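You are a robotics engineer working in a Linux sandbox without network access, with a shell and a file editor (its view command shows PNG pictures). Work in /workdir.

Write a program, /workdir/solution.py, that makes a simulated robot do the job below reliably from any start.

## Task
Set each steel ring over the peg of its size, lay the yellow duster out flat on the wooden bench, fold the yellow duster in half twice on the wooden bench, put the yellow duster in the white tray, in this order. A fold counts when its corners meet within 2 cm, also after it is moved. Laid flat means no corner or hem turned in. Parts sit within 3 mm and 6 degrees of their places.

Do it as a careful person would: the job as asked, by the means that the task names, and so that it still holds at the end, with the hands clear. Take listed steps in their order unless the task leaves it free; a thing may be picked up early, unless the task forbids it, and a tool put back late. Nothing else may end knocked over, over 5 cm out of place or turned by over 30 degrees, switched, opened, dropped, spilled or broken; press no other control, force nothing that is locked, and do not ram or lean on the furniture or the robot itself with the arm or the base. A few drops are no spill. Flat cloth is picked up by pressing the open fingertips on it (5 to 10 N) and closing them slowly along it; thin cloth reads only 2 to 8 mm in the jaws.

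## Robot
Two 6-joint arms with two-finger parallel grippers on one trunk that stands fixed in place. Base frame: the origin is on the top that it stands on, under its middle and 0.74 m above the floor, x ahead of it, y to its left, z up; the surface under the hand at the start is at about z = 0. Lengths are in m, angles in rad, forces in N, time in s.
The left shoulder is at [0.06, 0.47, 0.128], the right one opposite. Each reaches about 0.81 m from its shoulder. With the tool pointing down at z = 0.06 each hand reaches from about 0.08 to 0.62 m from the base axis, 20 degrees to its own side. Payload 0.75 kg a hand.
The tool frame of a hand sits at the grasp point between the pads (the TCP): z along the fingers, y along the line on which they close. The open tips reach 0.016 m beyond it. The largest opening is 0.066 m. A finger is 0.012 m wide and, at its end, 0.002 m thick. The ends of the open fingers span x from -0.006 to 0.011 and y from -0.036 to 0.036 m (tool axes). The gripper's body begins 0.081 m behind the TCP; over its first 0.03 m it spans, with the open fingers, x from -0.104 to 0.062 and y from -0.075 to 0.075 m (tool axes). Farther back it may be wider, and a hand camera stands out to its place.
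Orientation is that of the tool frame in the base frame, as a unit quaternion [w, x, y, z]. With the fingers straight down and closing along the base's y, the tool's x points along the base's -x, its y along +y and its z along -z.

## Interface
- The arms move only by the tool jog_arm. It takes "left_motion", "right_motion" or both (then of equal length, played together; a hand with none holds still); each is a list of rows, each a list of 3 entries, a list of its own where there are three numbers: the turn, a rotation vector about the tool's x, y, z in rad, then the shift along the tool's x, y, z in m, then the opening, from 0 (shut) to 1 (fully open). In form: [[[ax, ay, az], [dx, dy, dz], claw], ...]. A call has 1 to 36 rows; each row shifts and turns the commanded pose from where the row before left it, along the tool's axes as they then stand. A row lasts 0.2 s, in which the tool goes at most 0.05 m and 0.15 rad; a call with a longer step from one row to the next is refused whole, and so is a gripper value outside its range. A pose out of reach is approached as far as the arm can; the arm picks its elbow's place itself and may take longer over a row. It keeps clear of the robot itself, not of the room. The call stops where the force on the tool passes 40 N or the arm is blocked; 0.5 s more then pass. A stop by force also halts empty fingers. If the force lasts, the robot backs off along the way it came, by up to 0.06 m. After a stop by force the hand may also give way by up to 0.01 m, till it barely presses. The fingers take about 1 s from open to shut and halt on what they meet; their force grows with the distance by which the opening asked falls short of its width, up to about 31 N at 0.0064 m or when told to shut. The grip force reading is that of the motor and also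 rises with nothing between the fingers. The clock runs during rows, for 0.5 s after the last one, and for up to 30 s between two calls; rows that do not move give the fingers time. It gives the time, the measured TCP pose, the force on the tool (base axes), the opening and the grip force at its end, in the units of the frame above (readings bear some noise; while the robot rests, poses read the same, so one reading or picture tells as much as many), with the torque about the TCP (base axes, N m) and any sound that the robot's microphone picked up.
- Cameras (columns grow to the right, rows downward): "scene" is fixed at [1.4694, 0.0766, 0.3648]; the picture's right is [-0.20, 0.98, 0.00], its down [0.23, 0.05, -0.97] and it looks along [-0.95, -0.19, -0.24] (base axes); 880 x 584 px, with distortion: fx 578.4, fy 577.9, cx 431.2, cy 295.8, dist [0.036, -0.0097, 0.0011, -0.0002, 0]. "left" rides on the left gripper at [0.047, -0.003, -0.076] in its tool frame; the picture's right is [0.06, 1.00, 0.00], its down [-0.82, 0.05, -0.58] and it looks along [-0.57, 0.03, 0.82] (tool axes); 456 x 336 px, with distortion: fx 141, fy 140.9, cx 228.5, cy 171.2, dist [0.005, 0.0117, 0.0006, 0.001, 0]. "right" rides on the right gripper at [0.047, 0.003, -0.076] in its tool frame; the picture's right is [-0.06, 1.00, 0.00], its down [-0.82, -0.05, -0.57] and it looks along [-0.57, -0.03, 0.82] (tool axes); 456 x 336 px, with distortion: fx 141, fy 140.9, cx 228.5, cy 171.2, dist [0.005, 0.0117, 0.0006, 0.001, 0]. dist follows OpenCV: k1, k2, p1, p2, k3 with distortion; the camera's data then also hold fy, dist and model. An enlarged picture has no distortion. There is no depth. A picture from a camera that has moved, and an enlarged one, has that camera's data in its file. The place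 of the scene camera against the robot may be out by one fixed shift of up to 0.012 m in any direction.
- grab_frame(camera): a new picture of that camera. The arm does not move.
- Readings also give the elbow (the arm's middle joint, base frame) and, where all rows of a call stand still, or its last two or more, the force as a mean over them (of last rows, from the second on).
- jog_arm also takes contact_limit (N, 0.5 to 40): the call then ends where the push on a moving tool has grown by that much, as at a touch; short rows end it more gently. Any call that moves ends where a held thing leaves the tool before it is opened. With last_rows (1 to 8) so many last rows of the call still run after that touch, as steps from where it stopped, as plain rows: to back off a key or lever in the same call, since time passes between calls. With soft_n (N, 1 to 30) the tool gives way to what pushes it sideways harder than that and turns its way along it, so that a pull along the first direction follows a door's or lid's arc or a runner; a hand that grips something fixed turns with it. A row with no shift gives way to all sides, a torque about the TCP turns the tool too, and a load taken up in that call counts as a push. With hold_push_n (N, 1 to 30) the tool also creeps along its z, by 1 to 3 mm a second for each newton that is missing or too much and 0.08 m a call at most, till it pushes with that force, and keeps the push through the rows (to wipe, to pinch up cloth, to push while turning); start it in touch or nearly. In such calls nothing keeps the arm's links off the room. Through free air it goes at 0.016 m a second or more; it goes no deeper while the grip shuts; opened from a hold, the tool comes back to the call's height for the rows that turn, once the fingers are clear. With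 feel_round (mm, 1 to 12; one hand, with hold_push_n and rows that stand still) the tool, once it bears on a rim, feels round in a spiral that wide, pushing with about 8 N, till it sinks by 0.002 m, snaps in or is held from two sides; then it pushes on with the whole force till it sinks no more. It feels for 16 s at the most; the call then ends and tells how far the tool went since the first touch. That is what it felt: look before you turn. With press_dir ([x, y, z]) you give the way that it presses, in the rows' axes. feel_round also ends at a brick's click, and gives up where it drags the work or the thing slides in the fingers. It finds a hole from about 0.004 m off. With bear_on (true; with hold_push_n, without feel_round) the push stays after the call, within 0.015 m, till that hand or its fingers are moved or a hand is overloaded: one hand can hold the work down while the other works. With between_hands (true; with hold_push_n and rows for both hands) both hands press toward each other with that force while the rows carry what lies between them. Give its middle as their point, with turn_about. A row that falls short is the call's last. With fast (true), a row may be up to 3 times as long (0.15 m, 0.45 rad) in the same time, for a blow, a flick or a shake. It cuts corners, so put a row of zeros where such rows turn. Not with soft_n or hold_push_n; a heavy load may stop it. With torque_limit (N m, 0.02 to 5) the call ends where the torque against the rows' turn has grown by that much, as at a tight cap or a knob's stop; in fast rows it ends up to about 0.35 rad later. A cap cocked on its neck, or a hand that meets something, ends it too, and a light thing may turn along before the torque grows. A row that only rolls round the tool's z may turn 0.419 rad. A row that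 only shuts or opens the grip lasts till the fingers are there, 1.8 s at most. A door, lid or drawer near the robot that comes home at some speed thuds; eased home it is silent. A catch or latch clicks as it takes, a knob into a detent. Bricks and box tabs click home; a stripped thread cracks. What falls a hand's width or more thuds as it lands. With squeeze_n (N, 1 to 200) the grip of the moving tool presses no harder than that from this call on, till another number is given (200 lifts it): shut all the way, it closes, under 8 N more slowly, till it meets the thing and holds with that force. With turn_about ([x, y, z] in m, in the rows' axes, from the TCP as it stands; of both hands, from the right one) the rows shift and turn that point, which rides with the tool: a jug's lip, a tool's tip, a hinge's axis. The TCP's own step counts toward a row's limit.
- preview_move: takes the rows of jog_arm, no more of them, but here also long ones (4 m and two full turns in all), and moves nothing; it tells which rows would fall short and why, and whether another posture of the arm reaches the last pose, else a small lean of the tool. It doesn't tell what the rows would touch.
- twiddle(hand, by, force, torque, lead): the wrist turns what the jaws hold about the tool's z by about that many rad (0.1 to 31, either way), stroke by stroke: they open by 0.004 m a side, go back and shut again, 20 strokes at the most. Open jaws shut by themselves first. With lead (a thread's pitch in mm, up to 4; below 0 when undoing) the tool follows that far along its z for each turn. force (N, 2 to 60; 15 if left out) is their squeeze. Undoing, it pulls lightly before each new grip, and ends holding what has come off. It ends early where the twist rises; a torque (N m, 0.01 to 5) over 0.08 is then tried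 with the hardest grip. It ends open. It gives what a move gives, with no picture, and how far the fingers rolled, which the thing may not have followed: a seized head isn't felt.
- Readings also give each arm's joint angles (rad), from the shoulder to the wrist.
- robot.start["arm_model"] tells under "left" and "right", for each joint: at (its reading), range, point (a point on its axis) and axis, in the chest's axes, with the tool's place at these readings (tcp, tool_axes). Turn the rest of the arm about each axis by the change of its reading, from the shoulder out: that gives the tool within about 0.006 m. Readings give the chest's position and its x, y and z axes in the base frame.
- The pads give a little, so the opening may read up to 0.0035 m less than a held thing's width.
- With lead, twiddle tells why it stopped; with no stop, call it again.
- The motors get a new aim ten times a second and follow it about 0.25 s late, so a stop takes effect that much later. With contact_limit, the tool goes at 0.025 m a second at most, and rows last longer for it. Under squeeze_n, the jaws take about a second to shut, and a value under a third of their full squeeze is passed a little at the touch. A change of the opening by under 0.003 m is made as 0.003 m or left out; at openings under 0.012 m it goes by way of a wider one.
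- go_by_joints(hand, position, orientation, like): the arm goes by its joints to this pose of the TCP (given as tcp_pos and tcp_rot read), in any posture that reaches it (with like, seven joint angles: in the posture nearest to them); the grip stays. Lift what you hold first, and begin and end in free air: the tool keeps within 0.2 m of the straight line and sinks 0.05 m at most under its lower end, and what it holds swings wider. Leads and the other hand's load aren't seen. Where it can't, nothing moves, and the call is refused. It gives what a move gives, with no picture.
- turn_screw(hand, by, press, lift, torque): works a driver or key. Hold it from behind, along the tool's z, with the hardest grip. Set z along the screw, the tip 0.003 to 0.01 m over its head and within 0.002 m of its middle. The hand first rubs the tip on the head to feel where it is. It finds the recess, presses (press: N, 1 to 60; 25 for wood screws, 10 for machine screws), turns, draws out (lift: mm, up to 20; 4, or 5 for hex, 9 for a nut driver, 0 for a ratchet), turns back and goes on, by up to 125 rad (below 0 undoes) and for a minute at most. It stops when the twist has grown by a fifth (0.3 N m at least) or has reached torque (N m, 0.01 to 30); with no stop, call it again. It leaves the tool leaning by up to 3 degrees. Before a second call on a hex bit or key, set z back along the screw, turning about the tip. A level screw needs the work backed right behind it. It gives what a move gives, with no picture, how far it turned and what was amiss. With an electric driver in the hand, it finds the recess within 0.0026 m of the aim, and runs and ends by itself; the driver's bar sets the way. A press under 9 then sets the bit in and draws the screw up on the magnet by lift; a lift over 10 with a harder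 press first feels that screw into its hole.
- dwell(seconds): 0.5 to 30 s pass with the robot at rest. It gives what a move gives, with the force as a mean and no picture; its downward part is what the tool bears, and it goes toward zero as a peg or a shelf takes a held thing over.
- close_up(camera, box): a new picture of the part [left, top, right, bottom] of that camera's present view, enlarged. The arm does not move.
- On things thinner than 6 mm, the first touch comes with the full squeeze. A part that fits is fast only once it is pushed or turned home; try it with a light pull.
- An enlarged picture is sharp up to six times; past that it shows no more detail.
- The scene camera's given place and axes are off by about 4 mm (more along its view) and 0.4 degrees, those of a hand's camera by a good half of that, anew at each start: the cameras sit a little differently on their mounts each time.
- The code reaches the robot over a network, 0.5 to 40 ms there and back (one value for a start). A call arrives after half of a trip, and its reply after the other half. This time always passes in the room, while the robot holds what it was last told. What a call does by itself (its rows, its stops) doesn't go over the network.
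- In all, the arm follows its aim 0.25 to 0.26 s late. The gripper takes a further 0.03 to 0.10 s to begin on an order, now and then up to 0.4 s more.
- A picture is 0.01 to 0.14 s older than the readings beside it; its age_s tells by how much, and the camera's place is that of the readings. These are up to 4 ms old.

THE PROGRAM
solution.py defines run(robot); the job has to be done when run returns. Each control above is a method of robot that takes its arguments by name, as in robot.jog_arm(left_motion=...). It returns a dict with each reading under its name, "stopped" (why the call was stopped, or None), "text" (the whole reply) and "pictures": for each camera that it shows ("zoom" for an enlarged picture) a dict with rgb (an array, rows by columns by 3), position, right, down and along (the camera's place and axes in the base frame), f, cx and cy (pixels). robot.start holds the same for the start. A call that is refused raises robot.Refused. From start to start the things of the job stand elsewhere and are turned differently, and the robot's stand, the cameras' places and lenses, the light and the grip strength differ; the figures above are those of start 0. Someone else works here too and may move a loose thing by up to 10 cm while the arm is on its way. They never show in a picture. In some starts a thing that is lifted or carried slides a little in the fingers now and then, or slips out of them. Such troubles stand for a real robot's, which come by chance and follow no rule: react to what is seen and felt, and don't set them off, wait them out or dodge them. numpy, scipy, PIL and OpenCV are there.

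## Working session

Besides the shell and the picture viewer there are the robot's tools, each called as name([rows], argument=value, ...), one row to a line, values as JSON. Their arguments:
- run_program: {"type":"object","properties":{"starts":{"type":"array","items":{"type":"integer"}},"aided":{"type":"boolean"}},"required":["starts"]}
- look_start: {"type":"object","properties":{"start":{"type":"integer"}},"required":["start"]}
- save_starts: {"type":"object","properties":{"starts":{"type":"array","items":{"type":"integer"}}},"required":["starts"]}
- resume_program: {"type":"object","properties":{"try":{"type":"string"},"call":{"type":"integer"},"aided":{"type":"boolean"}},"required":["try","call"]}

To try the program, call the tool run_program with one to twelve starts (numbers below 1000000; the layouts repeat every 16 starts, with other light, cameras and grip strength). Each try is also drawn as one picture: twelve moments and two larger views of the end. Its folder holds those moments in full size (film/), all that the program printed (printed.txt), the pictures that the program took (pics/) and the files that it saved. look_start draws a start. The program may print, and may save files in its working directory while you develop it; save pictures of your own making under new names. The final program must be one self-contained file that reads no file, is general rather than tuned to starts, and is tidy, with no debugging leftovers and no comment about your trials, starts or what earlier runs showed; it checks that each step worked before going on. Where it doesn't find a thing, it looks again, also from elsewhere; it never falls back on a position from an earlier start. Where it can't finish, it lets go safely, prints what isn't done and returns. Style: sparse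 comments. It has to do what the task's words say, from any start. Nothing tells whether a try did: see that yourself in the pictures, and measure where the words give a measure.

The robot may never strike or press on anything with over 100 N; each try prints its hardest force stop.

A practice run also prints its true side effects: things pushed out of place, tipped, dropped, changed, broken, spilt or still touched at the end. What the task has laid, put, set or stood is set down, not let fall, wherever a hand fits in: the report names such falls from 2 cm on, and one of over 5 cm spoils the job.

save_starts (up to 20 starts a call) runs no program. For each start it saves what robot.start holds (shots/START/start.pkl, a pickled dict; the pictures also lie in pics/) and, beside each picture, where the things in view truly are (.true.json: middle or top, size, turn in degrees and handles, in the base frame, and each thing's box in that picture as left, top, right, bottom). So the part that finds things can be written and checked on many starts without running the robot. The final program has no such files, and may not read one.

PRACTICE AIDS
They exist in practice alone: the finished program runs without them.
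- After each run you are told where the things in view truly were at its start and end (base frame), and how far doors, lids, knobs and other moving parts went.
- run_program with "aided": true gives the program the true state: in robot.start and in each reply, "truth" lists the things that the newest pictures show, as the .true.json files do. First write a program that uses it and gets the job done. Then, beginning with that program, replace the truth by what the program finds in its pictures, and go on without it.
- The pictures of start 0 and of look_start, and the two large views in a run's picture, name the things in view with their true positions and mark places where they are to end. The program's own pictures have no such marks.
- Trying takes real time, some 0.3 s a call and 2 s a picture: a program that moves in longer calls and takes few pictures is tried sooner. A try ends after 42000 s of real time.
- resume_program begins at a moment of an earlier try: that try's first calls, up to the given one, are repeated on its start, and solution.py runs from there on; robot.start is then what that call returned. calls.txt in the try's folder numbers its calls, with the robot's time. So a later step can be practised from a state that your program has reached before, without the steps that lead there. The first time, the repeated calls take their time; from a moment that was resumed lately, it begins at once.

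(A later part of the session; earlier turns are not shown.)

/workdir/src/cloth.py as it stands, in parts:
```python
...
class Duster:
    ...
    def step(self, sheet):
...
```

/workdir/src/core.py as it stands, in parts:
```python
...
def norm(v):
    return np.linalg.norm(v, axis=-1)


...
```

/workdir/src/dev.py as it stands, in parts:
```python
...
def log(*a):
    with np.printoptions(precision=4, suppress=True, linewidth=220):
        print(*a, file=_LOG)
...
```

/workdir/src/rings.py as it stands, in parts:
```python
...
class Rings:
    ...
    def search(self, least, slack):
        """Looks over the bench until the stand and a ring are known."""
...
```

```bash
cd /workdir && cat > exp/ridge.py <<'E'
import re,sys,ast,numpy as np,itertools
def spread(c): return max(np.linalg.norm(a-b) for a,b in itertools.combinations(c,2))
def pairs(c):
    return min(([round(np.linalg.norm(c[i]-c[j])) for i,j in p] for p in (((0,1),(2,3)),((0,3),(1,2)))),key=sum)
for d in sys.argv[1:]:
    V={}; out=''; t=0; folds=0
    for l in open(d+'/log.txt'):
        if l.startswith('V '): V=eval(l[2:])
        elif l.startswith('RIDGE'):
            m=re.match(r'RIDGE (\w+) (\w+) along (\[.*?\]) across (\[.*?\]) gap (\d+)',l); al,ac=np.array(eval(m[3])),np.array(eval(m[4]))
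            if m[2]=='before': b=ac; step=m[1]
            else:
                k=step[-1]; o=np.lexsort((np.sign(b),np.sign(al))) if k=='1' else np.argsort(b)
                print(out); out=f"{d[-2:]} {step} o{V['open'+k]*1000:.0f} p{V['push']} "+(f"in{V['inset1']*1000:.0f} {V['down1']}" if k=='1' else f"face{V['facing']} gap{m[5]}")+f" pre {b[o].tolist()} mv {(abs(b)-abs(ac))[o].tolist()}"
        elif l.startswith('PINCH fold') or l.startswith('PINCH stow'): out+=' '+('S' if 'stow' in l else '')+'w'+l.split()[-2]
        elif l.startswith('SHEET'): folds=int(l.split()[3])
        elif l.startswith('DUSTER') and out and (('fold' in l or 'stow' in l) or folds):
            c=np.array(eval(re.search(r'own (\[\[.*?\]\])',l)[1]),float); tag=l.split()[1]
            out+=f" {tag[0]}{pairs(c) if 'fold1' in out else round(spread(c))}"
        elif l.startswith('TROUBLE') and out: out+=' !'+l[8:30].strip(); print(out); out=''
        elif l.startswith('PINCH') and out: print(out); out=''
    print(out)
E
python3 exp/ridge.py runs/025_start* | grep . ; grep -H "^SEATED" runs/025_start*/log.txt | cut -c1-90; cat runs/025_start*/printed.txt | head -20
```

```text
80 fold1 o44 p6.5 in20 long pre [-139, 141, -140, 145] mv [14, 22, 15, 18] w1.8 w1.8 h[14, 27] d[24, 18] s[23, 18]
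80 fold2 o52 p6.5 face0 gap97 pre [-147, -129, 134, 144] mv [18, 14, 19, 17] w8.8 w1.8 h184 d232 s232
80 fold1 o44 p6.5 in20 long pre [-136, 133, -131, 142] mv [21, 11, 17, 11] w1.8 w1.8 h[43, 40] d[36, 35] s[36, 40]
80 fold2 o52 p6.5 face0 gap97 pre [-157, -123, 121, 157] mv [19, 20, 19, 21] w9.8 w2.4 h72 d57 s57 Sw8.0 h57 d55 s55
81 fold1 o66 p6.5 in20 long pre [-156, 128, -147, 135] mv [31, 26, 30, 32] w2.0 w2.0 h[30, 25] d[18, 26] s[17, 25] !a corner of the duster
82 fold1 o56 p9.5 in35 topple pre [-150, 138, -139, 146] mv [23, 32, 0, 1] w0.0 w1.8 !the duster cannot be p
82 fold1 o56 p9.5 in35 topple pre [-136, 149, -129, 149] mv [49, 32, -3, 2] w0.0 w1.8 !the duster cannot be p
82 fold1 o56 p9.5 in35 topple pre [-147, 142, -139, 141] mv [28, 33, -3, -1] w0.0 w2.1 !the duster cannot be p
82 fold1 o56 p9.5 in35 topple pre [-144, 139, -136, 148] mv [29, 32, -3, 1] w0.0 w2.4 !the duster cannot be p
82 fold1 o56 p9.5 in35 topple pre [-153, 130, -133, 145] mv [28, 28, -2, -1] w0.0 w2.1 !the duster cannot be p
82 fold1 o56 p9.5 in35 topple pre [-130, 141, -148, 128] mv [-1, 2, 27, 26] w2.1 w0.0 !the duster cannot be p
83 fold1 o44 p9.5 in35 topple pre [-128, 152, -143, 147] mv [-1, -3, 19, 21] w1.6 w0.0 !the duster cannot be p
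83 fold1 o44 p9.5 in35 topple pre [-131, 153, -145, 136] mv [-1, -3, 27, 29] w1.6 w0.0 !the duster cannot be p
83 fold1 o44 p9.5 in35 topple pre [-135, 152, -133, 149] mv [24, 29, 2, 0] w0.0 w2.0 !the duster cannot be p
83 fold1 o44 p9.5 in35 topple pre [-129, 151, -134, 135] mv [24, 16, 1, -2] w0.0 w1.6 !the duster cannot be p
83 fold1 o44 p9.5 in35 topple pre [-134, 148, -139, 133] mv [4, -7, 21, 27] w2.0 w0.0 !the duster cannot be p
84 fold1 o66 p9.5 in35 long pre [-150, 137, -140, 148] mv [36, 38, -5, -1] w0.0 w1.8 !the duster cannot be p
84 fold1 o66 p9.5 in35 long pre [-146, 144, -142, 144] mv [36, 41, 0, -4] w0.0 w2.1 !the duster cannot be p
84 fold1 o66 p9.5 in35 long pre [-150, 142, -142, 142] mv [38, 37, -3, -3] w0.0 w1.8 !the duster cannot be p
84 fold1 o66 p9.5 in35 long pre [-151, 144, -144, 143] mv [37, 40, 0, -1] w0.0 w2.1 !the duster cannot be p
84 fold1 o66 p9.5 in35 long pre [-151, 143, -146, 136] mv [37, 36, 0, -2] w0.0 w2.1 !the duster cannot be p
84 fold1 o66 p9.5 in35 long pre [-149, 142, -145, 144] mv [37, 41, 1, -1] w0.0 w2.4 !the duster cannot be p
84 fold1 o66 p9.5 in35 long pre [-150, 144, -144, 139] mv [38, 38, -2, -1] w0.0 w1.8 !the duster cannot be p
84 fold1 o66 p9.5 in35 long pre [-147, 141, -139, 145] mv [52, 41, -4, 1] w0.0 w2.0 !the duster cannot be p
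84 fold1 o66 p9.5 in35 long pre [-136, 143, -141, 142] mv [36, 38, -3, -1] w0.0 w1.8 !the duster cannot be p
85 fold1 o56 p9.5 in20 long pre [-148, 141, -145, 140] mv [31, 25, 15, 17] w2.2 w1.9 h[17, 13] d[12, 12] s[12, 11]
85 fold2 o66 p9.5 face0 gap98 pre [-145, -138, 138, 149] mv [28, 16, 32, 24] w2.2 w3.4 h49 d42 s42 Sw7.7 h41 d46 s45
85 fold1 o44 p9.5 in35 topple pre [-134, 141, -145, 140] mv [42, 21, 2, 4] w0.0 w1.8 !the duster cannot be p
85 fold1 o44 p9.5 in35 topple pre [-137, 141, -146, 135] mv [29, 34, 3, -4] w0.0 w1.8 !the duster cannot be p
86 fold1 o56 p6.5 in35 long pre [-140, 143, -135, 151] mv [28, 26, -3, -2] w0.0 w8.4 !the duster cannot be p
86 fold1 o56 p6.5 in35 long pre [-131, 146, -141, 145] mv [21, 31, -3, -1] w0.0 w1.9 !the duster cannot be p
86 fold1 o56 p6.5 in35 long pre [-126, 136, -135, 146] mv [30, 33, 0, -3] w0.0 w1.9 !the duster cannot be p
86 fold1 o56 p6.5 in35 long pre [-133, 138, -134, 146] mv [41, 29, -3, 2] w0.0 w1.9 !the duster cannot be p
86 fold1 o56 p6.5 in35 long pre [-130, 134, -131, 146] mv [33, 31, -1, -4] w0.0 w1.9 !the duster cannot be p
86 fold1 o56 p6.5 in35 long pre [-139, 132, -130, 145] mv [33, 46, 0, -3] w0.0 w2.6 !the duster cannot be p
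87 fold1 o44 p6.5 in35 topple pre [-153, 131, -145, 136] mv [16, 21, 0, -2] w0.0 w1.8 !the duster cannot be p
87 fold1 o44 p6.5 in35 topple pre [-151, 136, -147, 136] mv [42, 19, -12, 18] w0.0 w1.8 !the duster cannot be p
87 fold1 o44 p6.5 in35 topple pre [-149, 139, -150, 137] mv [2, -2, 19, 18] w1.8 w0.0 !the duster cannot be p
87 fold1 o44 p6.5 in35 topple pre [-150, 133, -146, 140] mv [27, 28, 13, 18] w2.1 w2.1 h[13, 27] d[13, 20] s[12, 20]
87 fold2 o66 p6.5 face0 gap98 pre [-146, -126, 140, 150] mv [36, 31, 29, 33] w2.7 w9.3 h47 d26 s27 Sw2.1 h26 d26 s26
88 fold1 o66 p6.5 in35 topple pre [-138, 144, -143, 144] mv [39, 37, -1, -3] w0.0 w7.6 !the duster cannot be p
88 fold1 o66 p6.5 in35 topple pre [-128, 146, -141, 139] mv [46, 34, 6, 20] w2.0 w1.7 h[29, 18] d[28, 24] s[26, 23] !a corner of the duster
88 fold1 o66 p6.5 in35 topple pre [-143, 134, -135, 148] mv [34, 37, -2, -3] w0.0 w2.3 !the duster cannot be p
88 fold1 o66 p6.5 in35 topple pre [-133, 142, -142, 139] mv [39, 49, -1, -7] w0.0 w2.3 !the duster cannot be p
90 fold1 o44 p9.5 in20 long pre [-130, 144, -145, 142] mv [18, 13, 15, 17] w2.2 w2.0 h[25, 28] d[15, 33] s[14, 34] !a corner of the duster
90 fold1 o44 p9.5 in20 long pre [-143, 142, -149, 137] mv [18, 18, 22, 13] w2.0 w1.9 h[36, 17] d[31, 14] s[27, 12] !a corner of the duster
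90 fold1 o44 p9.5 in20 long pre [-144, 140, -139, 137] mv [18, 11, 14, 22] w1.9 w1.9 h[35, 29] d[15, 37] s[14, 37] !a corner of the duster
93 fold1 o66 p9.5 in20 topple pre [-135, 142, -145, 143] mv [26, 29, 33, 30] w2.3 w7.9 h[36, 26] d[34, 24] s[35, 22]
93 fold2 o66 p9.5 face0 gap90 pre [-149, -115, 139, 160] mv [25, 17, 29, 20] w8.3 w2.2 h84 d43 s43 Sw1.6 Sw2.0 h81 d81 s76
runs/025_start80/log.txt:SEATED {8, 12, 16, 20, 24, 30} 212.8 OFF [ 0.0016  0.0018 -0.    
runs/025_start81/log.txt:SEATED {8, 16, 20, 24, 30} 454.1 OFF [-0.0039  0.0044  0.    ]
runs/025_start82/log.txt:SEATED {8, 12, 16, 20, 24, 30} 260.3 OFF [-0.0018  0.0029  0.0001
runs/025_start83/log.txt:SEATED {8, 12, 16, 20, 24, 30} 192.5 OFF [0.0041 0.0001 0.    ]
runs/025_start84/log.txt:SEATED {8, 12, 16, 20, 24, 30} 206.0 OFF [-0.0044 -0.0042 -0.0001
runs/025_start85/log.txt:SEATED {8, 12, 16, 20, 24, 30} 278.9 OFF [ 0.0026  0.0073 -0.    
runs/025_start86/log.txt:SEATED {8, 12, 16, 20, 24, 30} 241.8 OFF [ 0.003  -0.0003 -0.    
runs/025_start87/log.txt:SEATED {8, 12, 16, 20, 24, 30} 216.4 OFF [-0.0051 -0.0033  0.0001
runs/025_start88/log.txt:SEATED {8, 12, 16, 20, 24, 30} 221.3 OFF [0.0041 0.0059 0.    ]
runs/025_start89/log.txt:SEATED set() 451.8 OFF [-0.0513 -0.0024  0.    ]
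runs/025_start90/log.txt:SEATED {8, 12, 16, 20, 24, 30} 240.2 OFF [ 0.0008 -0.0027 -0.0001
runs/025_start93/log.txt:SEATED {8, 12, 16, 20, 24, 30} 348.8 OFF [ 0.0033 -0.0032  0.    
```

```bash
cd /workdir; wc -l src/*.py exp/*.py; ls runs | tail -30
```

```text
   483 src/cloth.py
   372 src/cloth_v2.py
   451 src/cloth_v3.py
   324 src/core.py
   152 src/core_old.py
   273 src/core_v1.py
   105 src/dev.py
   362 src/rings.py
   312 src/rings_v1.py
   300 src/see.py
   151 src/see_old.py
   291 src/see_v1.py
   159 src/sheet.py
    26 exp/cl0.py
    65 exp/cl1.py
    22 exp/e1.py
    22 exp/e2.py
    21 exp/e3.py
    36 exp/e4.py
   162 exp/e5.py
   174 exp/e6.py
    33 exp/fit0.py
    17 exp/folds.py
    20 exp/joints.py
    16 exp/lays.py
    89 exp/lib0.py
    11 exp/lips.py
    26 exp/m1.py
    90 exp/mock.py
    14 exp/mockres.py
    24 exp/off.py
    28 exp/r1.py
     8 exp/r2.py
    22 exp/r3.py
     5 exp/r4.py
    19 exp/res.py
    22 exp/ridge.py
     8 exp/rolls.py
    17 exp/seq.py
    38 exp/stows.py
     5 exp/sub.py
    28 exp/t1.py
    14 exp/trails.py
    29 exp/util.py
    53 exp/x.py
  4899 total
022_start59
022_start60
022_start61
022_start62
022_start63
023_start64
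023_start67
023_start69
023_start70
023_start72
023_start73
023_start74
023_start75
023_start76
023_start77
023_start78
023_start79
024_start0
025_start80
025_start81
025_start82
025_start83
025_start84
025_start85
025_start86
025_start87
025_start88
025_start89
025_start90
025_start93
```

```bash
cd /workdir; cat src/core.py; cat src/dev.py; cat exp/m1.py; cat build.sh
```

```text
from contextlib import contextmanager, suppress
from itertools import permutations

import cv2
import numpy as np
from scipy.ndimage import gaussian_filter1d, maximum_filter
from scipy.optimize import least_squares
from scipy.spatial.transform import Rotation

UP = np.array([0.0, 0.0, 1.0])
DOWN = np.diag([-1.0, 1.0, -1.0])
TIP = 0.016
JAW = 0.066
TILT, ROLL, BOTH = (1, 0), (0, 1), (1, 1)
UPPER_ARM, FOREARM, WRIST = 0.306, 0.3, 0.2
# Expected errors of an arm: six joint offsets, its base's shift, its camera's turn and shift.
ARM_ERRORS = np.r_[[0.011] * 3, [0.035] * 3, [0.004] * 3, [0.005] * 3, [0.002] * 3]
# How far each joint rests from its command: by its load, and to either side by its friction.
SAG = np.array([0.0, 0.018, 0.003, 0.0, 0.004, 0.002])
PLAY = np.array([0.007, 0.022, 0.025, 0.02, 0.014, 0.013])


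class Trouble(Exception):
    """A step could not be done."""


def turn(vector):
    return Rotation.from_rotvec(vector).as_matrix()


def turn_of(matrix):
    return Rotation.from_matrix(matrix).as_rotvec()


def norm(v):
    return np.linalg.norm(v, axis=-1)


def unit(v):
    return v / np.maximum(norm(v), 1e-9)[..., None]


def limited(v, length):
    return v * length / max(length, norm(v))


def wrap(angle):
    return (angle + np.pi) % (2 * np.pi) - np.pi


def heading(v):
    return np.arctan2(v[1], v[0])


def level(angle):
    return np.array([np.cos(angle), np.sin(angle), 0.0])


def at(point, z):
    return np.array([point[0], point[1], z])


def moved(pose, shift):
    return np.r_[pose[:3] + shift, pose[3:]]


def axes_of(pose):
    """Tool axes of a pose [x, y, z, yaw, tilt, roll]; tilt points the fingers ahead."""
    return Rotation.from_euler("ZYX", [pose[3], -pose[4], pose[5]]).as_matrix() @ DOWN


def eye(distance, angle=0.09):
    """A point in the hand camera's clear view, in tool axes."""
    return np.array([0.047 - distance * np.sin(angle), 0.0, distance * np.cos(angle) - 0.076])


class Hand:
    """One arm. Poses are true ones; `errors` ties them to what the motors read."""

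    def __init__(self, side, start):
        self.side = side
        self.sign = 1 if side == "left" else -1
        self.shoulder = np.array(start["chest position"]) + start["arm_model"][side]["point"][1]
        self.errors = np.zeros(len(ARM_ERRORS))
        self.read(start)
        self.sent = self.reading
        self.home = [*self.angles[:6], 0.0]
        self.adrift = False
        self.grip = 1.0
        self.lens = start["pictures"][side]
        pos, rot = self.reading
        axes = np.c_[self.lens["right"], self.lens["down"], self.lens["along"]]
        self.mount = (self.lens["position"] - pos) @ rot, Rotation.from_matrix(rot.T @ axes).as_matrix()

    def read(self, reply):
        w, x, y, z = reply[self.side + "_tcp_rot"]
        self.reading = np.array(reply[self.side + "_tcp_pos"]), Rotation.from_quat([x, y, z, w]).as_matrix()
        self.force = np.array(reply[self.side + "_force"])
        self.width = reply[self.side + "_width"]
        self.angles = reply[self.side + "_joint angles"]

    def joints(self, pos, rot):
        """Points and axes of the six joints."""
        wrist = pos - WRIST * rot[:, 2]
        span = wrist - self.shoulder
        side = level(heading(span) + np.pi / 2)
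        lift = np.arccos(min(1.0, (UPPER_ARM ** 2 + span @ span - FOREARM ** 2) / (2 * UPPER_ARM * norm(span))))
        elbow = self.shoulder + UPPER_ARM * turn(-lift * side) @ unit(span)
        fore = unit(wrist - elbow)
        return (np.array([self.shoulder, self.shoulder, elbow, wrist, wrist, wrist]),
                np.array([UP, side, side, fore, unit(np.cross(fore, rot[:, 2])), rot[:, 2]]))

    def true(self, pos, rot):
        points, axes = self.joints(pos, rot)
        shifted = pos
        for point, axis, offset in zip(points[::-1], axes[::-1], self.errors[5::-1]):
            swing = turn(axis * offset)
            shifted, rot = point + swing @ (shifted - point), swing @ rot
        return shifted + self.errors[6:9], rot

    def as_read(self, pose):
        wanted = axes_of(pose)
        pos, rot = pose[:3], wanted
        for _ in range(3):
            true_pos, true_rot = self.true(pos, rot)
            pos, rot = pos + pose[:3] - true_pos, wanted @ true_rot.T @ rot
        return pos, rot

    def pose_of(self, reading):
        pos, rot = self.true(*reading)
        yaw, pitch, roll = Rotation.from_matrix(rot @ DOWN).as_euler("ZYX")
        return np.r_[pos, self.bearing(pos) + wrap(yaw - self.bearing(pos)), -pitch, roll]

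    @property
    def now(self):
        return self.pose_of(self.reading)

    @property
    def aim(self):
        return self.pose_of(self.sent)

    @property
    def tips(self):
        pos, rot = self.true(*self.reading)
        return pos + TIP * rot[:, 2]

    @property
    def rest(self):
        return self.pose(np.array([0.3, 0.33 * self.sign, 0.23]))

    def camera(self, reading):
        pos, rot = self.true(*reading)
        return pos + rot @ (self.mount[0] + self.errors[12:]), rot @ turn(self.errors[9:12]) @ self.mount[1]

    def bearing(self, point):
        return heading(np.asarray(point)[:2] - self.shoulder[:2])

    def reaches(self, pose, spare=0.012):
        pos, rot = self.as_read(pose)
        points, axes = self.joints(pos, rot)
        return (norm(points[3] - self.shoulder) < UPPER_ARM + FOREARM - spare
                and points[2, 2] - self.shoulder[2] > 0.048 + spare
                and axes[3] @ axes[5] > np.cos(2.19 - 6 * spare))

    def pose(self, point, yaw=None, tilt=0.0, spot=(0.0, 0.0, 0.0), spare=0.012, roll=0.0, give=TILT):
        """A pose with the tool's spot at the point, which gives in tilt or roll as far as the reach needs."""
        bearing = self.bearing(point)
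        yaw = bearing if yaw is None else bearing + wrap(yaw - bearing)
        way = unit(level(bearing - yaw)[:2] * give)
        for extra in np.arange(0, 1.3, 0.04):
            pose = np.r_[point, yaw, np.array([tilt, roll]) + extra * way]
            pose[:3] -= axes_of(pose) @ spot
            if self.reaches(pose, spare):
                return pose
        raise Trouble(f"the {self.side} hand does not reach {np.round(point, 2)}")

    def rates(self, pose):
        """Change of the pose with each joint."""
        points, axes = self.joints(*self.as_read(pose))
        angles = np.c_[UP, -level(pose[3] + np.pi / 2), -axes_of(pose)[:, 0]]
        return np.r_[np.cross(axes, pose[:3] - points).T, np.linalg.solve(angles, axes.T)]

    def row(self, pose, grip):
        """The row from the commanded pose to this one, drawn in where it lies beyond the arm's length."""
        last_pos, last_rot = self.sent
        pos, rot = self.as_read(pose)
        span = pos - WRIST * rot[:, 2] - self.shoulder
        furthest = np.sqrt(max(0.01, (UPPER_ARM + FOREARM - 0.0015) ** 2 - span[2] ** 2))
        pos = pos - max(0.0, norm(span[:2]) - furthest) * level(heading(span))
        swing, step = limited(turn_of(last_rot.T @ rot), 0.149), limited((pos - last_pos) @ last_rot, 0.0495)
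        self.sent, self.grip = (last_pos + last_rot @ step, last_rot @ turn(swing)), float(grip)
        return [swing.tolist(), step.tolist(), self.grip]


class Body:
    """Moves the hands, keeps track of their commanded poses and takes their pictures."""

    def __init__(self, robot):
        self.robot = robot
        self.left = Hand("left", robot.start)
        self.right = Hand("right", robot.start)
        self.hands = (self.left, self.right)

    def other(self, hand):
        return self.right if hand is self.left else self.left

    def note(self, reply):
        for hand in self.hands:
            hand.read(reply)
        return reply

    def play(self, tracks, **options):
        """Runs {hand: [(pose, grip), ...]}, a row an entry. False if it did not run as asked."""
        for first in range(0, len(next(iter(tracks.values()))), 36):
            rows = {hand.side + "_motion": [hand.row(*step) for step in track[first:first + 36]]
                    for hand, track in tracks.items()}
            try:
                reply = self.note(self.robot.jog_arm(**rows, **options))
            except self.robot.Refused as refusal:
                for hand in tracks:
                    hand.sent, hand.adrift = hand.reading, True
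                raise Trouble(f"a move was refused: {refusal}") from None
            dev_note(self, reply, rows, options)  # dev
            if reply["stopped"] or "out of reach" in reply["text"]:
                lost = [hand for hand in tracks if reply["stopped"] or norm((hand.now - hand.aim)[:3]) > 0.03]
                for hand in tracks:
                    hand.adrift = True
                    hand.sent = hand.reading if hand in lost else hand.sent
                if lost:
                    return False
        return True

    def anchor(self, hand, pose, like):
        """Goes by the joints, which also makes the arm's commanded pose known again after a stop."""
        pos, rot = hand.as_read(pose)
        orientation = np.roll(Rotation.from_matrix(rot).as_quat(), 1).tolist()
        with suppress(self.robot.Refused):
            reply = self.note(self.robot.go_by_joints(hand=hand.side, position=pos.tolist(), orientation=orientation, like=like))
            hand.sent, hand.adrift = (pos, rot), False
            dev_note(self, reply)  # dev

    def move(self, goals, speed=0.22, grip=None, hold=0, **options):
        """Moves {hand: pose or list of poses} together on straight legs."""
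        paths = {hand: np.vstack([hand.aim, poses]) for hand, poses in goals.items()}
        tracks = {hand: [] for hand in goals}
        for leg in range(1, len(next(iter(paths.values())))):
            steps = [path[leg] - path[leg - 1] for path in paths.values()]
            rows = int(max(max(norm(step[:3]) / (0.2 * speed), norm(step[3:]) / 0.125) for step in steps)) + 1
            for hand, path in paths.items():
                opening = hand.grip if grip is None else min(1.0, grip / JAW)
                tracks[hand] += [(pose, opening) for pose in np.linspace(path[leg - 1], path[leg], rows + 1)[1:]]
        return self.play({hand: track + track[-1:] * hold for hand, track in tracks.items()}, **options)

    def shift(self, hand, shift, **options):
        return self.move({hand: moved(hand.aim, shift)}, **options)

    def rise(self, hand, z):
        """Goes straight up until the readings show the height."""
        for _ in range(3):
            if hand.now[2] < z:
                self.shift(hand, (z + 0.015 - hand.now[2]) * UP, speed=0.1)

    def travel(self, goals, height=0.09, **options):
        """Goes to {hand: pose} at no less than the height, and makes up for a stop on the way."""
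        def raised(pose):
            return moved(pose, max(0.0, height - pose[2]) * UP)

        for _ in range(3):
            for hand in goals:
                if abs(hand.angles[4]) > 2.3 or hand.angles[5] < 0:
                    log('UNWIND', hand.side, hand.angles)  # dev
                    self.anchor(hand, hand.pose(at(hand.shoulder + 0.4 * level(hand.bearing(hand.now)), 0.24)), hand.home)
            legs = {hand: [raised(hand.aim), raised(goal), goal] for hand, goal in goals.items()}
            self.move(legs, **options)
            if all(norm((hand.now - goal)[:3]) < 0.03 for hand, goal in goals.items()):
                for hand, goal in goals.items():
                    if hand.adrift and goal[2] > 0.085:
                        self.anchor(hand, goal, hand.angles)
                return
            for hand in goals:
                hand.sent, hand.adrift = hand.reading, True
        raise Trouble("an arm is held up")

    def alone(self, hand, goal, height, **options):
        """Travels with one hand while the other gets out of the way."""
        other = self.other(hand)
        if other.sign * other.aim[1] > 0.3:
            self.travel({hand: goal}, height, **options)
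        elif hand.width < hand.grip * JAW + 0.005:
            self.travel({other: other.rest, hand: goal}, height, **options)
        else:
            self.travel({other: other.rest})
            self.travel({hand: goal}, height, **options)

    def ease(self, goals, tolerance, **options):
        """Comes down on {hand: pose} with each joint's friction taken up the way that a further descent needs."""
        leads, backs = {}, {}
        for hand, goal in goals.items():
            rates = hand.rates(goal)
            sinking = np.linalg.solve(rates, [0, 0, -1, 0, 0, 0])
            ways = np.where(sinking < -0.1, -1.0, 1.0)
            leads[hand] = rates @ (ways * PLAY - SAG)
            backs[hand] = -rates @ (2.4 * ways * PLAY + 0.006 * sinking)
        for _ in range(3):
            self.move({hand: [goal + leads[hand] + share * backs[hand] for share in (1.2, 0.25)]
                       for hand, goal in goals.items()}, speed=0.14, **options)
            self.move({hand: goal + hand.aim - hand.now for hand, goal in goals.items()}, speed=0.05)
            leads = {hand: hand.aim - hand.now for hand in goals}
            for hand, goal in goals.items(): log('   ease', (hand.now - goal) * 1000)  # dev
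            if all(norm((hand.now - goal)[:3] * [1, 1, 0.3]) < tolerance for hand, goal in goals.items()):
                return True
        return False

    def picture(self, hand, point, zoom):
        """An enlarged picture from the hand's camera, centred on the point as far as it can be."""
        pos, rot = hand.camera(hand.reading)
        local = (point - pos) @ rot
        size = np.array(hand.lens["rgb"].shape[1::-1])
        middle = hand.lens["f"] * local[:2] / max(local[2], 0.01) + [hand.lens["cx"], hand.lens["cy"]]
        corner = np.clip(middle - size / zoom / 2, 0, size - size / zoom)
        box = np.r_[corner, corner + size / zoom].astype(int).tolist()
        reply = self.robot.close_up(camera=hand.side, box=box)
        dev_pic(reply, hand.side, box, self)  # dev
        return View(reply["pictures"]["zoom"], hand)
import os, time, pickle, traceback
_LOG = open('log.txt', 'w', buffering=1)
_T0 = time.time()
DEV = {'truth': None, 'pics': 0, 't': 0, 'tag': '', 'n': 0}
START = int(os.getcwd().split('start')[-1].split('_')[0])
NAMES = {'eight': 8, 'twelve': 12, 'sixteen': 16, 'twenty': 20, 'twenty-four': 24, 'thirty': 30}
def log(*a):
    with np.printoptions(precision=4, suppress=True, linewidth=220):
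        print(*a, file=_LOG)
def dev_note(body, r, rows=None, options=None):
    dev_merge(r); dt = r['time'] - DEV['t']; DEV['t'] = r['time']; DEV['n'] += 1
    DEV['read'] = {k: v for k, v in r.items() if k not in ('pictures', 'truth', 'text')}
    if time.time() - _T0 > DEV.get('limit', 1e9): raise SystemExit
    extra = [l[:200] for l in r['text'].split('\n') if not l.startswith(('left_', 'right_', 'chest', 'time', 'left joints allow', 'right joints allow', 'stops so far', 'truth'))]
    s = f"  [{time.time()-_T0:.0f}s t={r['time']:.1f} #{DEV['n']}]"
    for h in body.hands:
        if rows is None or h.side + '_motion' in rows:
            a = h.aim; e = (h.now - a) * 1000
            s += f" {h.side[0].upper()} {np.round(a,3).tolist()} e {np.round(e[:3],1).tolist()}{np.round(e[3:]).astype(int).tolist()} F {h.force.tolist()} w {h.width*1000:.1f}"
    log(s, *extra)
    with open('moves.pkl', 'ab') as f:
        pickle.dump(dict(r={k: v for k, v in r.items() if k not in ('pictures', 'truth')}, sent={h.side: h.sent for h in body.hands}, rows=rows, options=options), f)
def dev_truth(name):
    T = [t for t in (DEV['truth'] or []) if name in t['name']]
    return T[0] if T else None
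def dev_ring(bore):
    T = [t for t in (DEV['truth'] or []) if 'setting ring' in t['name'] and NAMES[t['name'].split()[0]] == bore]
    return T[0] if T else None
def dev_peg(bore):
    T = dev_truth('ring stand')
    return None if T is None else at(T['centre'], PEG_TOP) + [PEG_PLACE[bore] - 0.12, 0, 0]
def dev_cloth(tag=''):
    T = dev_truth('yellow duster')
    if T is None: return None
    c = np.array(T['own_corners'])
    log('DUSTER', tag, 'open', T['lies_open'], 'top', T['top_z'], 'own', T['own_corners'], 'sides', np.linalg.norm(c-np.roll(c,-1,0),axis=1).round(3), 'diag', np.linalg.norm(c[:2]-c[2:],axis=1).round(3))
    return T
def dev_pic(reply, name, box, body):
    p = list(reply['pictures'].values())[0]
    dev_merge(reply); DEV['n'] += 1
    e = dict(cam=name, box=box, tag=DEV['tag'], pic=dict(p, rgb=None), truth=reply.get('truth'), t=DEV['t'], n=DEV['pics'],
             read=DEV.get('read'), png=cv2.imencode('.png', p['rgb'])[1].tobytes())
    if name != 'scene': e['errors'] = getattr(body, name).errors.copy()
    with open('log.pkl', 'ab') as f: pickle.dump(e, f)
    log('  pic', DEV['pics'], name, DEV['tag']); DEV['pics'] += 1
def dev_merge(r):
    DEV['truth'] = list({t['name']: t for t in (DEV['truth'] or []) + (r.get('truth') or [])}.values())
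def dev_marks(R):
    log('MARKS stand', R.stand.place if R.stand else None, {b: (((m.place[:3] - dev_ring(b)['centre'] - [0, 0, .007]) * 1000).round().tolist() if dev_ring(b) else m.place[:3].round(3).tolist()) for b, m in R.loose.items()})
    for h in R.body.hands: log('   errors', h.side, (h.errors * 1000).round(1))
def dev_grasp(hand, ring, pose):
    T = dev_ring(ring.bore)
    log('GRASP', hand.side, ring.bore, ring.middle, 'tilt', round(np.degrees(ring.tilt)), 'swing', round(np.degrees(pose[3] - hand.bearing(pose))), 'tool', round(np.degrees(pose[4])), *([] if not T else ['err', ((ring.middle - T['centre']) * 1000).round(1), T['tilt']]))
def dev_held(hand, held, ring, peg):
    T = dev_ring(ring.bore); P = dev_peg(ring.bore); seen = Held(hand, ring)
    log('HELD', ring.bore, 'score', round(ring.score, 2), 'was', (held.middle * 1000).round(1), round(np.degrees(held.tilt), 1), 'seen', (seen.middle * 1000).round(1), round(np.degrees(seen.tilt), 1), 'lean', np.degrees(ring.lean).round(1),
        *([] if not T or P is None else ['relerr', ((ring.middle - peg - T['centre'] + P) * 1000).round(1), 'ringz', round((ring.middle[2] - T['centre'][2]) * 1000, 1), 'tilt', T['tilt']]))
def dev_over(R, hand, held, peg):
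    T = dev_ring(held.bore); P = dev_peg(held.bore)
    if T and P is not None: log('OVER', held.bore, ((T['centre'] - P) * 1000).round(1), T['tilt'])
def dev_placed(view, ring, peg):
    T = dev_ring(ring.bore); P = dev_peg(ring.bore)
    log('PLACED', ring.bore, 'score', round(ring.score, 2), 'off', ((view.ground(view.project(ring.top), SEAT + THICK) - peg) * 1000).round(1)[:2], 'z', round(ring.top[2] * 1000, 1), 'tilt', round(np.degrees(ring.tilt), 1), *([] if not T or P is None else ['true', ((T['centre'] - P) * 1000).round(1), T['tilt']]))
def dev_scene(body, P, zoom, tag):
    ref = body.robot.start['pictures']['scene']; q = (np.array(P) - ref['position']) @ np.array([ref['right'], ref['down'], ref['along']]).T
    size = np.array(ref['rgb'].shape[1::-1]); c = np.clip(ref['f'] * q[:2] / q[2] + [ref['cx'], ref['cy']] - size / zoom / 2, 0, size - size / zoom)
    box = np.r_[c, c + size / zoom].astype(int).tolist(); DEV['tag'] = tag
    dev_pic(body.robot.close_up(camera='scene', box=box), 'scene', box, body)
DEV.update(step='', lays=0)
V = {}
def dev_cloth(tag=''):
    T = dev_truth('yellow duster')
    if T is None: return None
    c = np.array(T['own_corners'])
    log('DUSTER', tag, 'open', T['lies_open'], 'top', T['top_z'], 'own', (c * 1000).round().astype(int).tolist(), 'sides', (np.linalg.norm(c-np.roll(c,-1,0),axis=1) * 1000).round().astype(int), 'diag', (np.linalg.norm(c[:2]-c[2:],axis=1) * 1000).round().astype(int))
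    return T
def dev_sheet(D, sheet):
    c = sheet.four()
    log('SHEET', f"t={DEV['t']:.0f} folds", D.folds, 'sm', int(D.smoothed), 'area %.3f' % sheet.area, sheet.whole, 'box', (sides(sheet.frame())[:2] * 1000).round(), 'sides', (sides(c) * 1000).round(), 'flaws', [round(float(k.flaw), 1) for k in c], 'all', [(int(k.tip[0] * 1000), int(k.tip[1] * 1000), round(float(k.flaw), 1)) for k in sheet.corners])
    dev_cloth('sheet')
    if D.folds or sheet.area > 0.9:
        for k in ((0, 1, 2, 3), (1, 2), (0, 1))[D.folds]:
            DEV['tag'] = f'zoom{D.folds} {k}'; D.body.picture(D.body.left, c[k].tip + 0.015 * c[k].inward, 6.0)
        dev_scene(D.body, sheet.middle, 2.6 + D.folds, f'state{D.folds}')
def dev_tip(hand, guess, seen):
    log('TIP', DEV['tag'], hand.side, (guess.tip[:2] * 1000).round(), *([None] if seen is None else ['moved', ((seen.tip - guess.tip)[:2] * 1000).round(), 'in', round(np.degrees(heading(seen.inward))), 'flaw', round(seen.flaw, 1), seen.parts.round(1)]))
def dev_pinch(body, hand, opening, info):
    DEV['tag'] = 'up ' + DEV['step']; body.picture(hand, hand.tips - 0.03 * UP, 2.2)
    log('PINCH', DEV['step'], hand.side, round(opening * 1000), info, 'w', round(hand.width * 1000, 1), 'OK' if hand.width > 0.0008 else 'FAIL')
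    T = dev_truth('yellow duster')
    if T: log('   corners from tips', ((np.array(T['own_corners']) - hand.tips) * 1000).round().astype(int).tolist())
def dev_down(body, poses):
    for h, p in poses.items(): log('DOWN', DEV['step'], h.side, ((h.now - p)[:3] * 1000).round(1), h.force, 'w', round(h.width * 1000, 1))
    dev_scene(body, np.mean([h.tips for h in poses], 0) + [0.05, 0, 0], 3, 'down ' + DEV['step']); dev_cloth('down ' + DEV['step'])
def dev_hang(body):
    tag = DEV['tag']; dev_scene(body, np.mean([h.tips for h in body.hands if h.grip < 0.1], 0) - 0.13 * UP, 2.2, 'hang ' + DEV['step']); dev_cloth('hang ' + DEV['step']); DEV['tag'] = tag
def dev_ridge(body, tag, pics):
    L, R = body.hands
    if pics:
        for h in body.hands: DEV['tag'] = 'ridge ' + DEV['step']; body.picture(h, h.tips, 1.0)
        dev_scene(body, (L.tips + R.tips) / 2, 3.2, 'ridge ' + DEV['step'])
    T = dev_truth('yellow duster')
    if T is None: return
    u = unit(at(L.tips - R.tips, 0)); c = np.array(T['own_corners']) - (L.tips + R.tips) / 2
    log('RIDGE', DEV['step'], tag, 'along', (c @ u * 1000).round().astype(int).tolist(), 'across', (c @ np.cross(UP, u) * 1000).round().astype(int).tolist(), 'gap', round(norm(L.tips - R.tips) * 1000), 'M', DEV['read']['left_moment'], DEV['read']['right_moment'])


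ORDER = [85, 90, 93, 89, 80, 81, 82, 83, 84, 86, 87, 88]
def variant(i):
    V.update(area=0.955, side=0.274, flaw=4.6, curl=4.2, pin=0.068, skim=0.035, down0=('wipe', 'topple')[(i + i // 6) % 2],
             inset1=(0.02, 0.035)[i // 6 % 2], open1=(0.056, 0.044, 0.066)[i % 3], push=(9.5, 6.5)[i // 3 % 2], pace=0.004, laying=0.12,
             down1=('long', 'topple')[i // 2 % 2], inset2=0.02, facing=i % 2, open2=(0.066, 0.052)[i // 4 % 2], down2='plain',
             stow=((0.034, 0.01, 0.005), (0.04, 0.02, 0.004))[(i + i // 4) % 2], down3=('plain', 'topple', 'long')[i % 3])
    DEV['lays'] = 0; log('V', V)
def run(robot):
    body = Body(robot); DEV['truth'] = robot.start.get('truth'); DEV['limit'] = 100 * 60; i = ORDER.index(START) if START in ORDER else 0
    rings = Rings(body)
    try:
        DEV['simlimit'] = 420
        try: rings.run()
        except Exception: log(traceback.format_exc()); print(traceback.format_exc()[-150:])
        DEV['simlimit'] = 1e9
        log('SEATED', rings.seated, DEV['t'], 'OFF', None if dev_peg(30) is None or rings.stand is None else rings.stand.place[:3] - dev_peg(30))
        duster = Duster(body, rings.stand.place[1] + 0.385 if rings.stand else 0.085)
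        for cycle in range(5):
            variant(i + 7 * cycle); duster.done = False
            if cycle: duster.spread(duster.overview())
            duster.run(); log('DONE', duster.done, DEV['t'])
            if time.time() - _T0 > 82 * 60 or DEV.get('once'): break
    except SystemExit: pass
    except Exception: log(traceback.format_exc()); print(traceback.format_exc()[-150:])
#!/bin/sh
# build.sh MAIN
cd /workdir && cat src/core.py src/dev.py src/see.py src/sheet.py src/rings.py src/cloth.py $1 > solution.py
```

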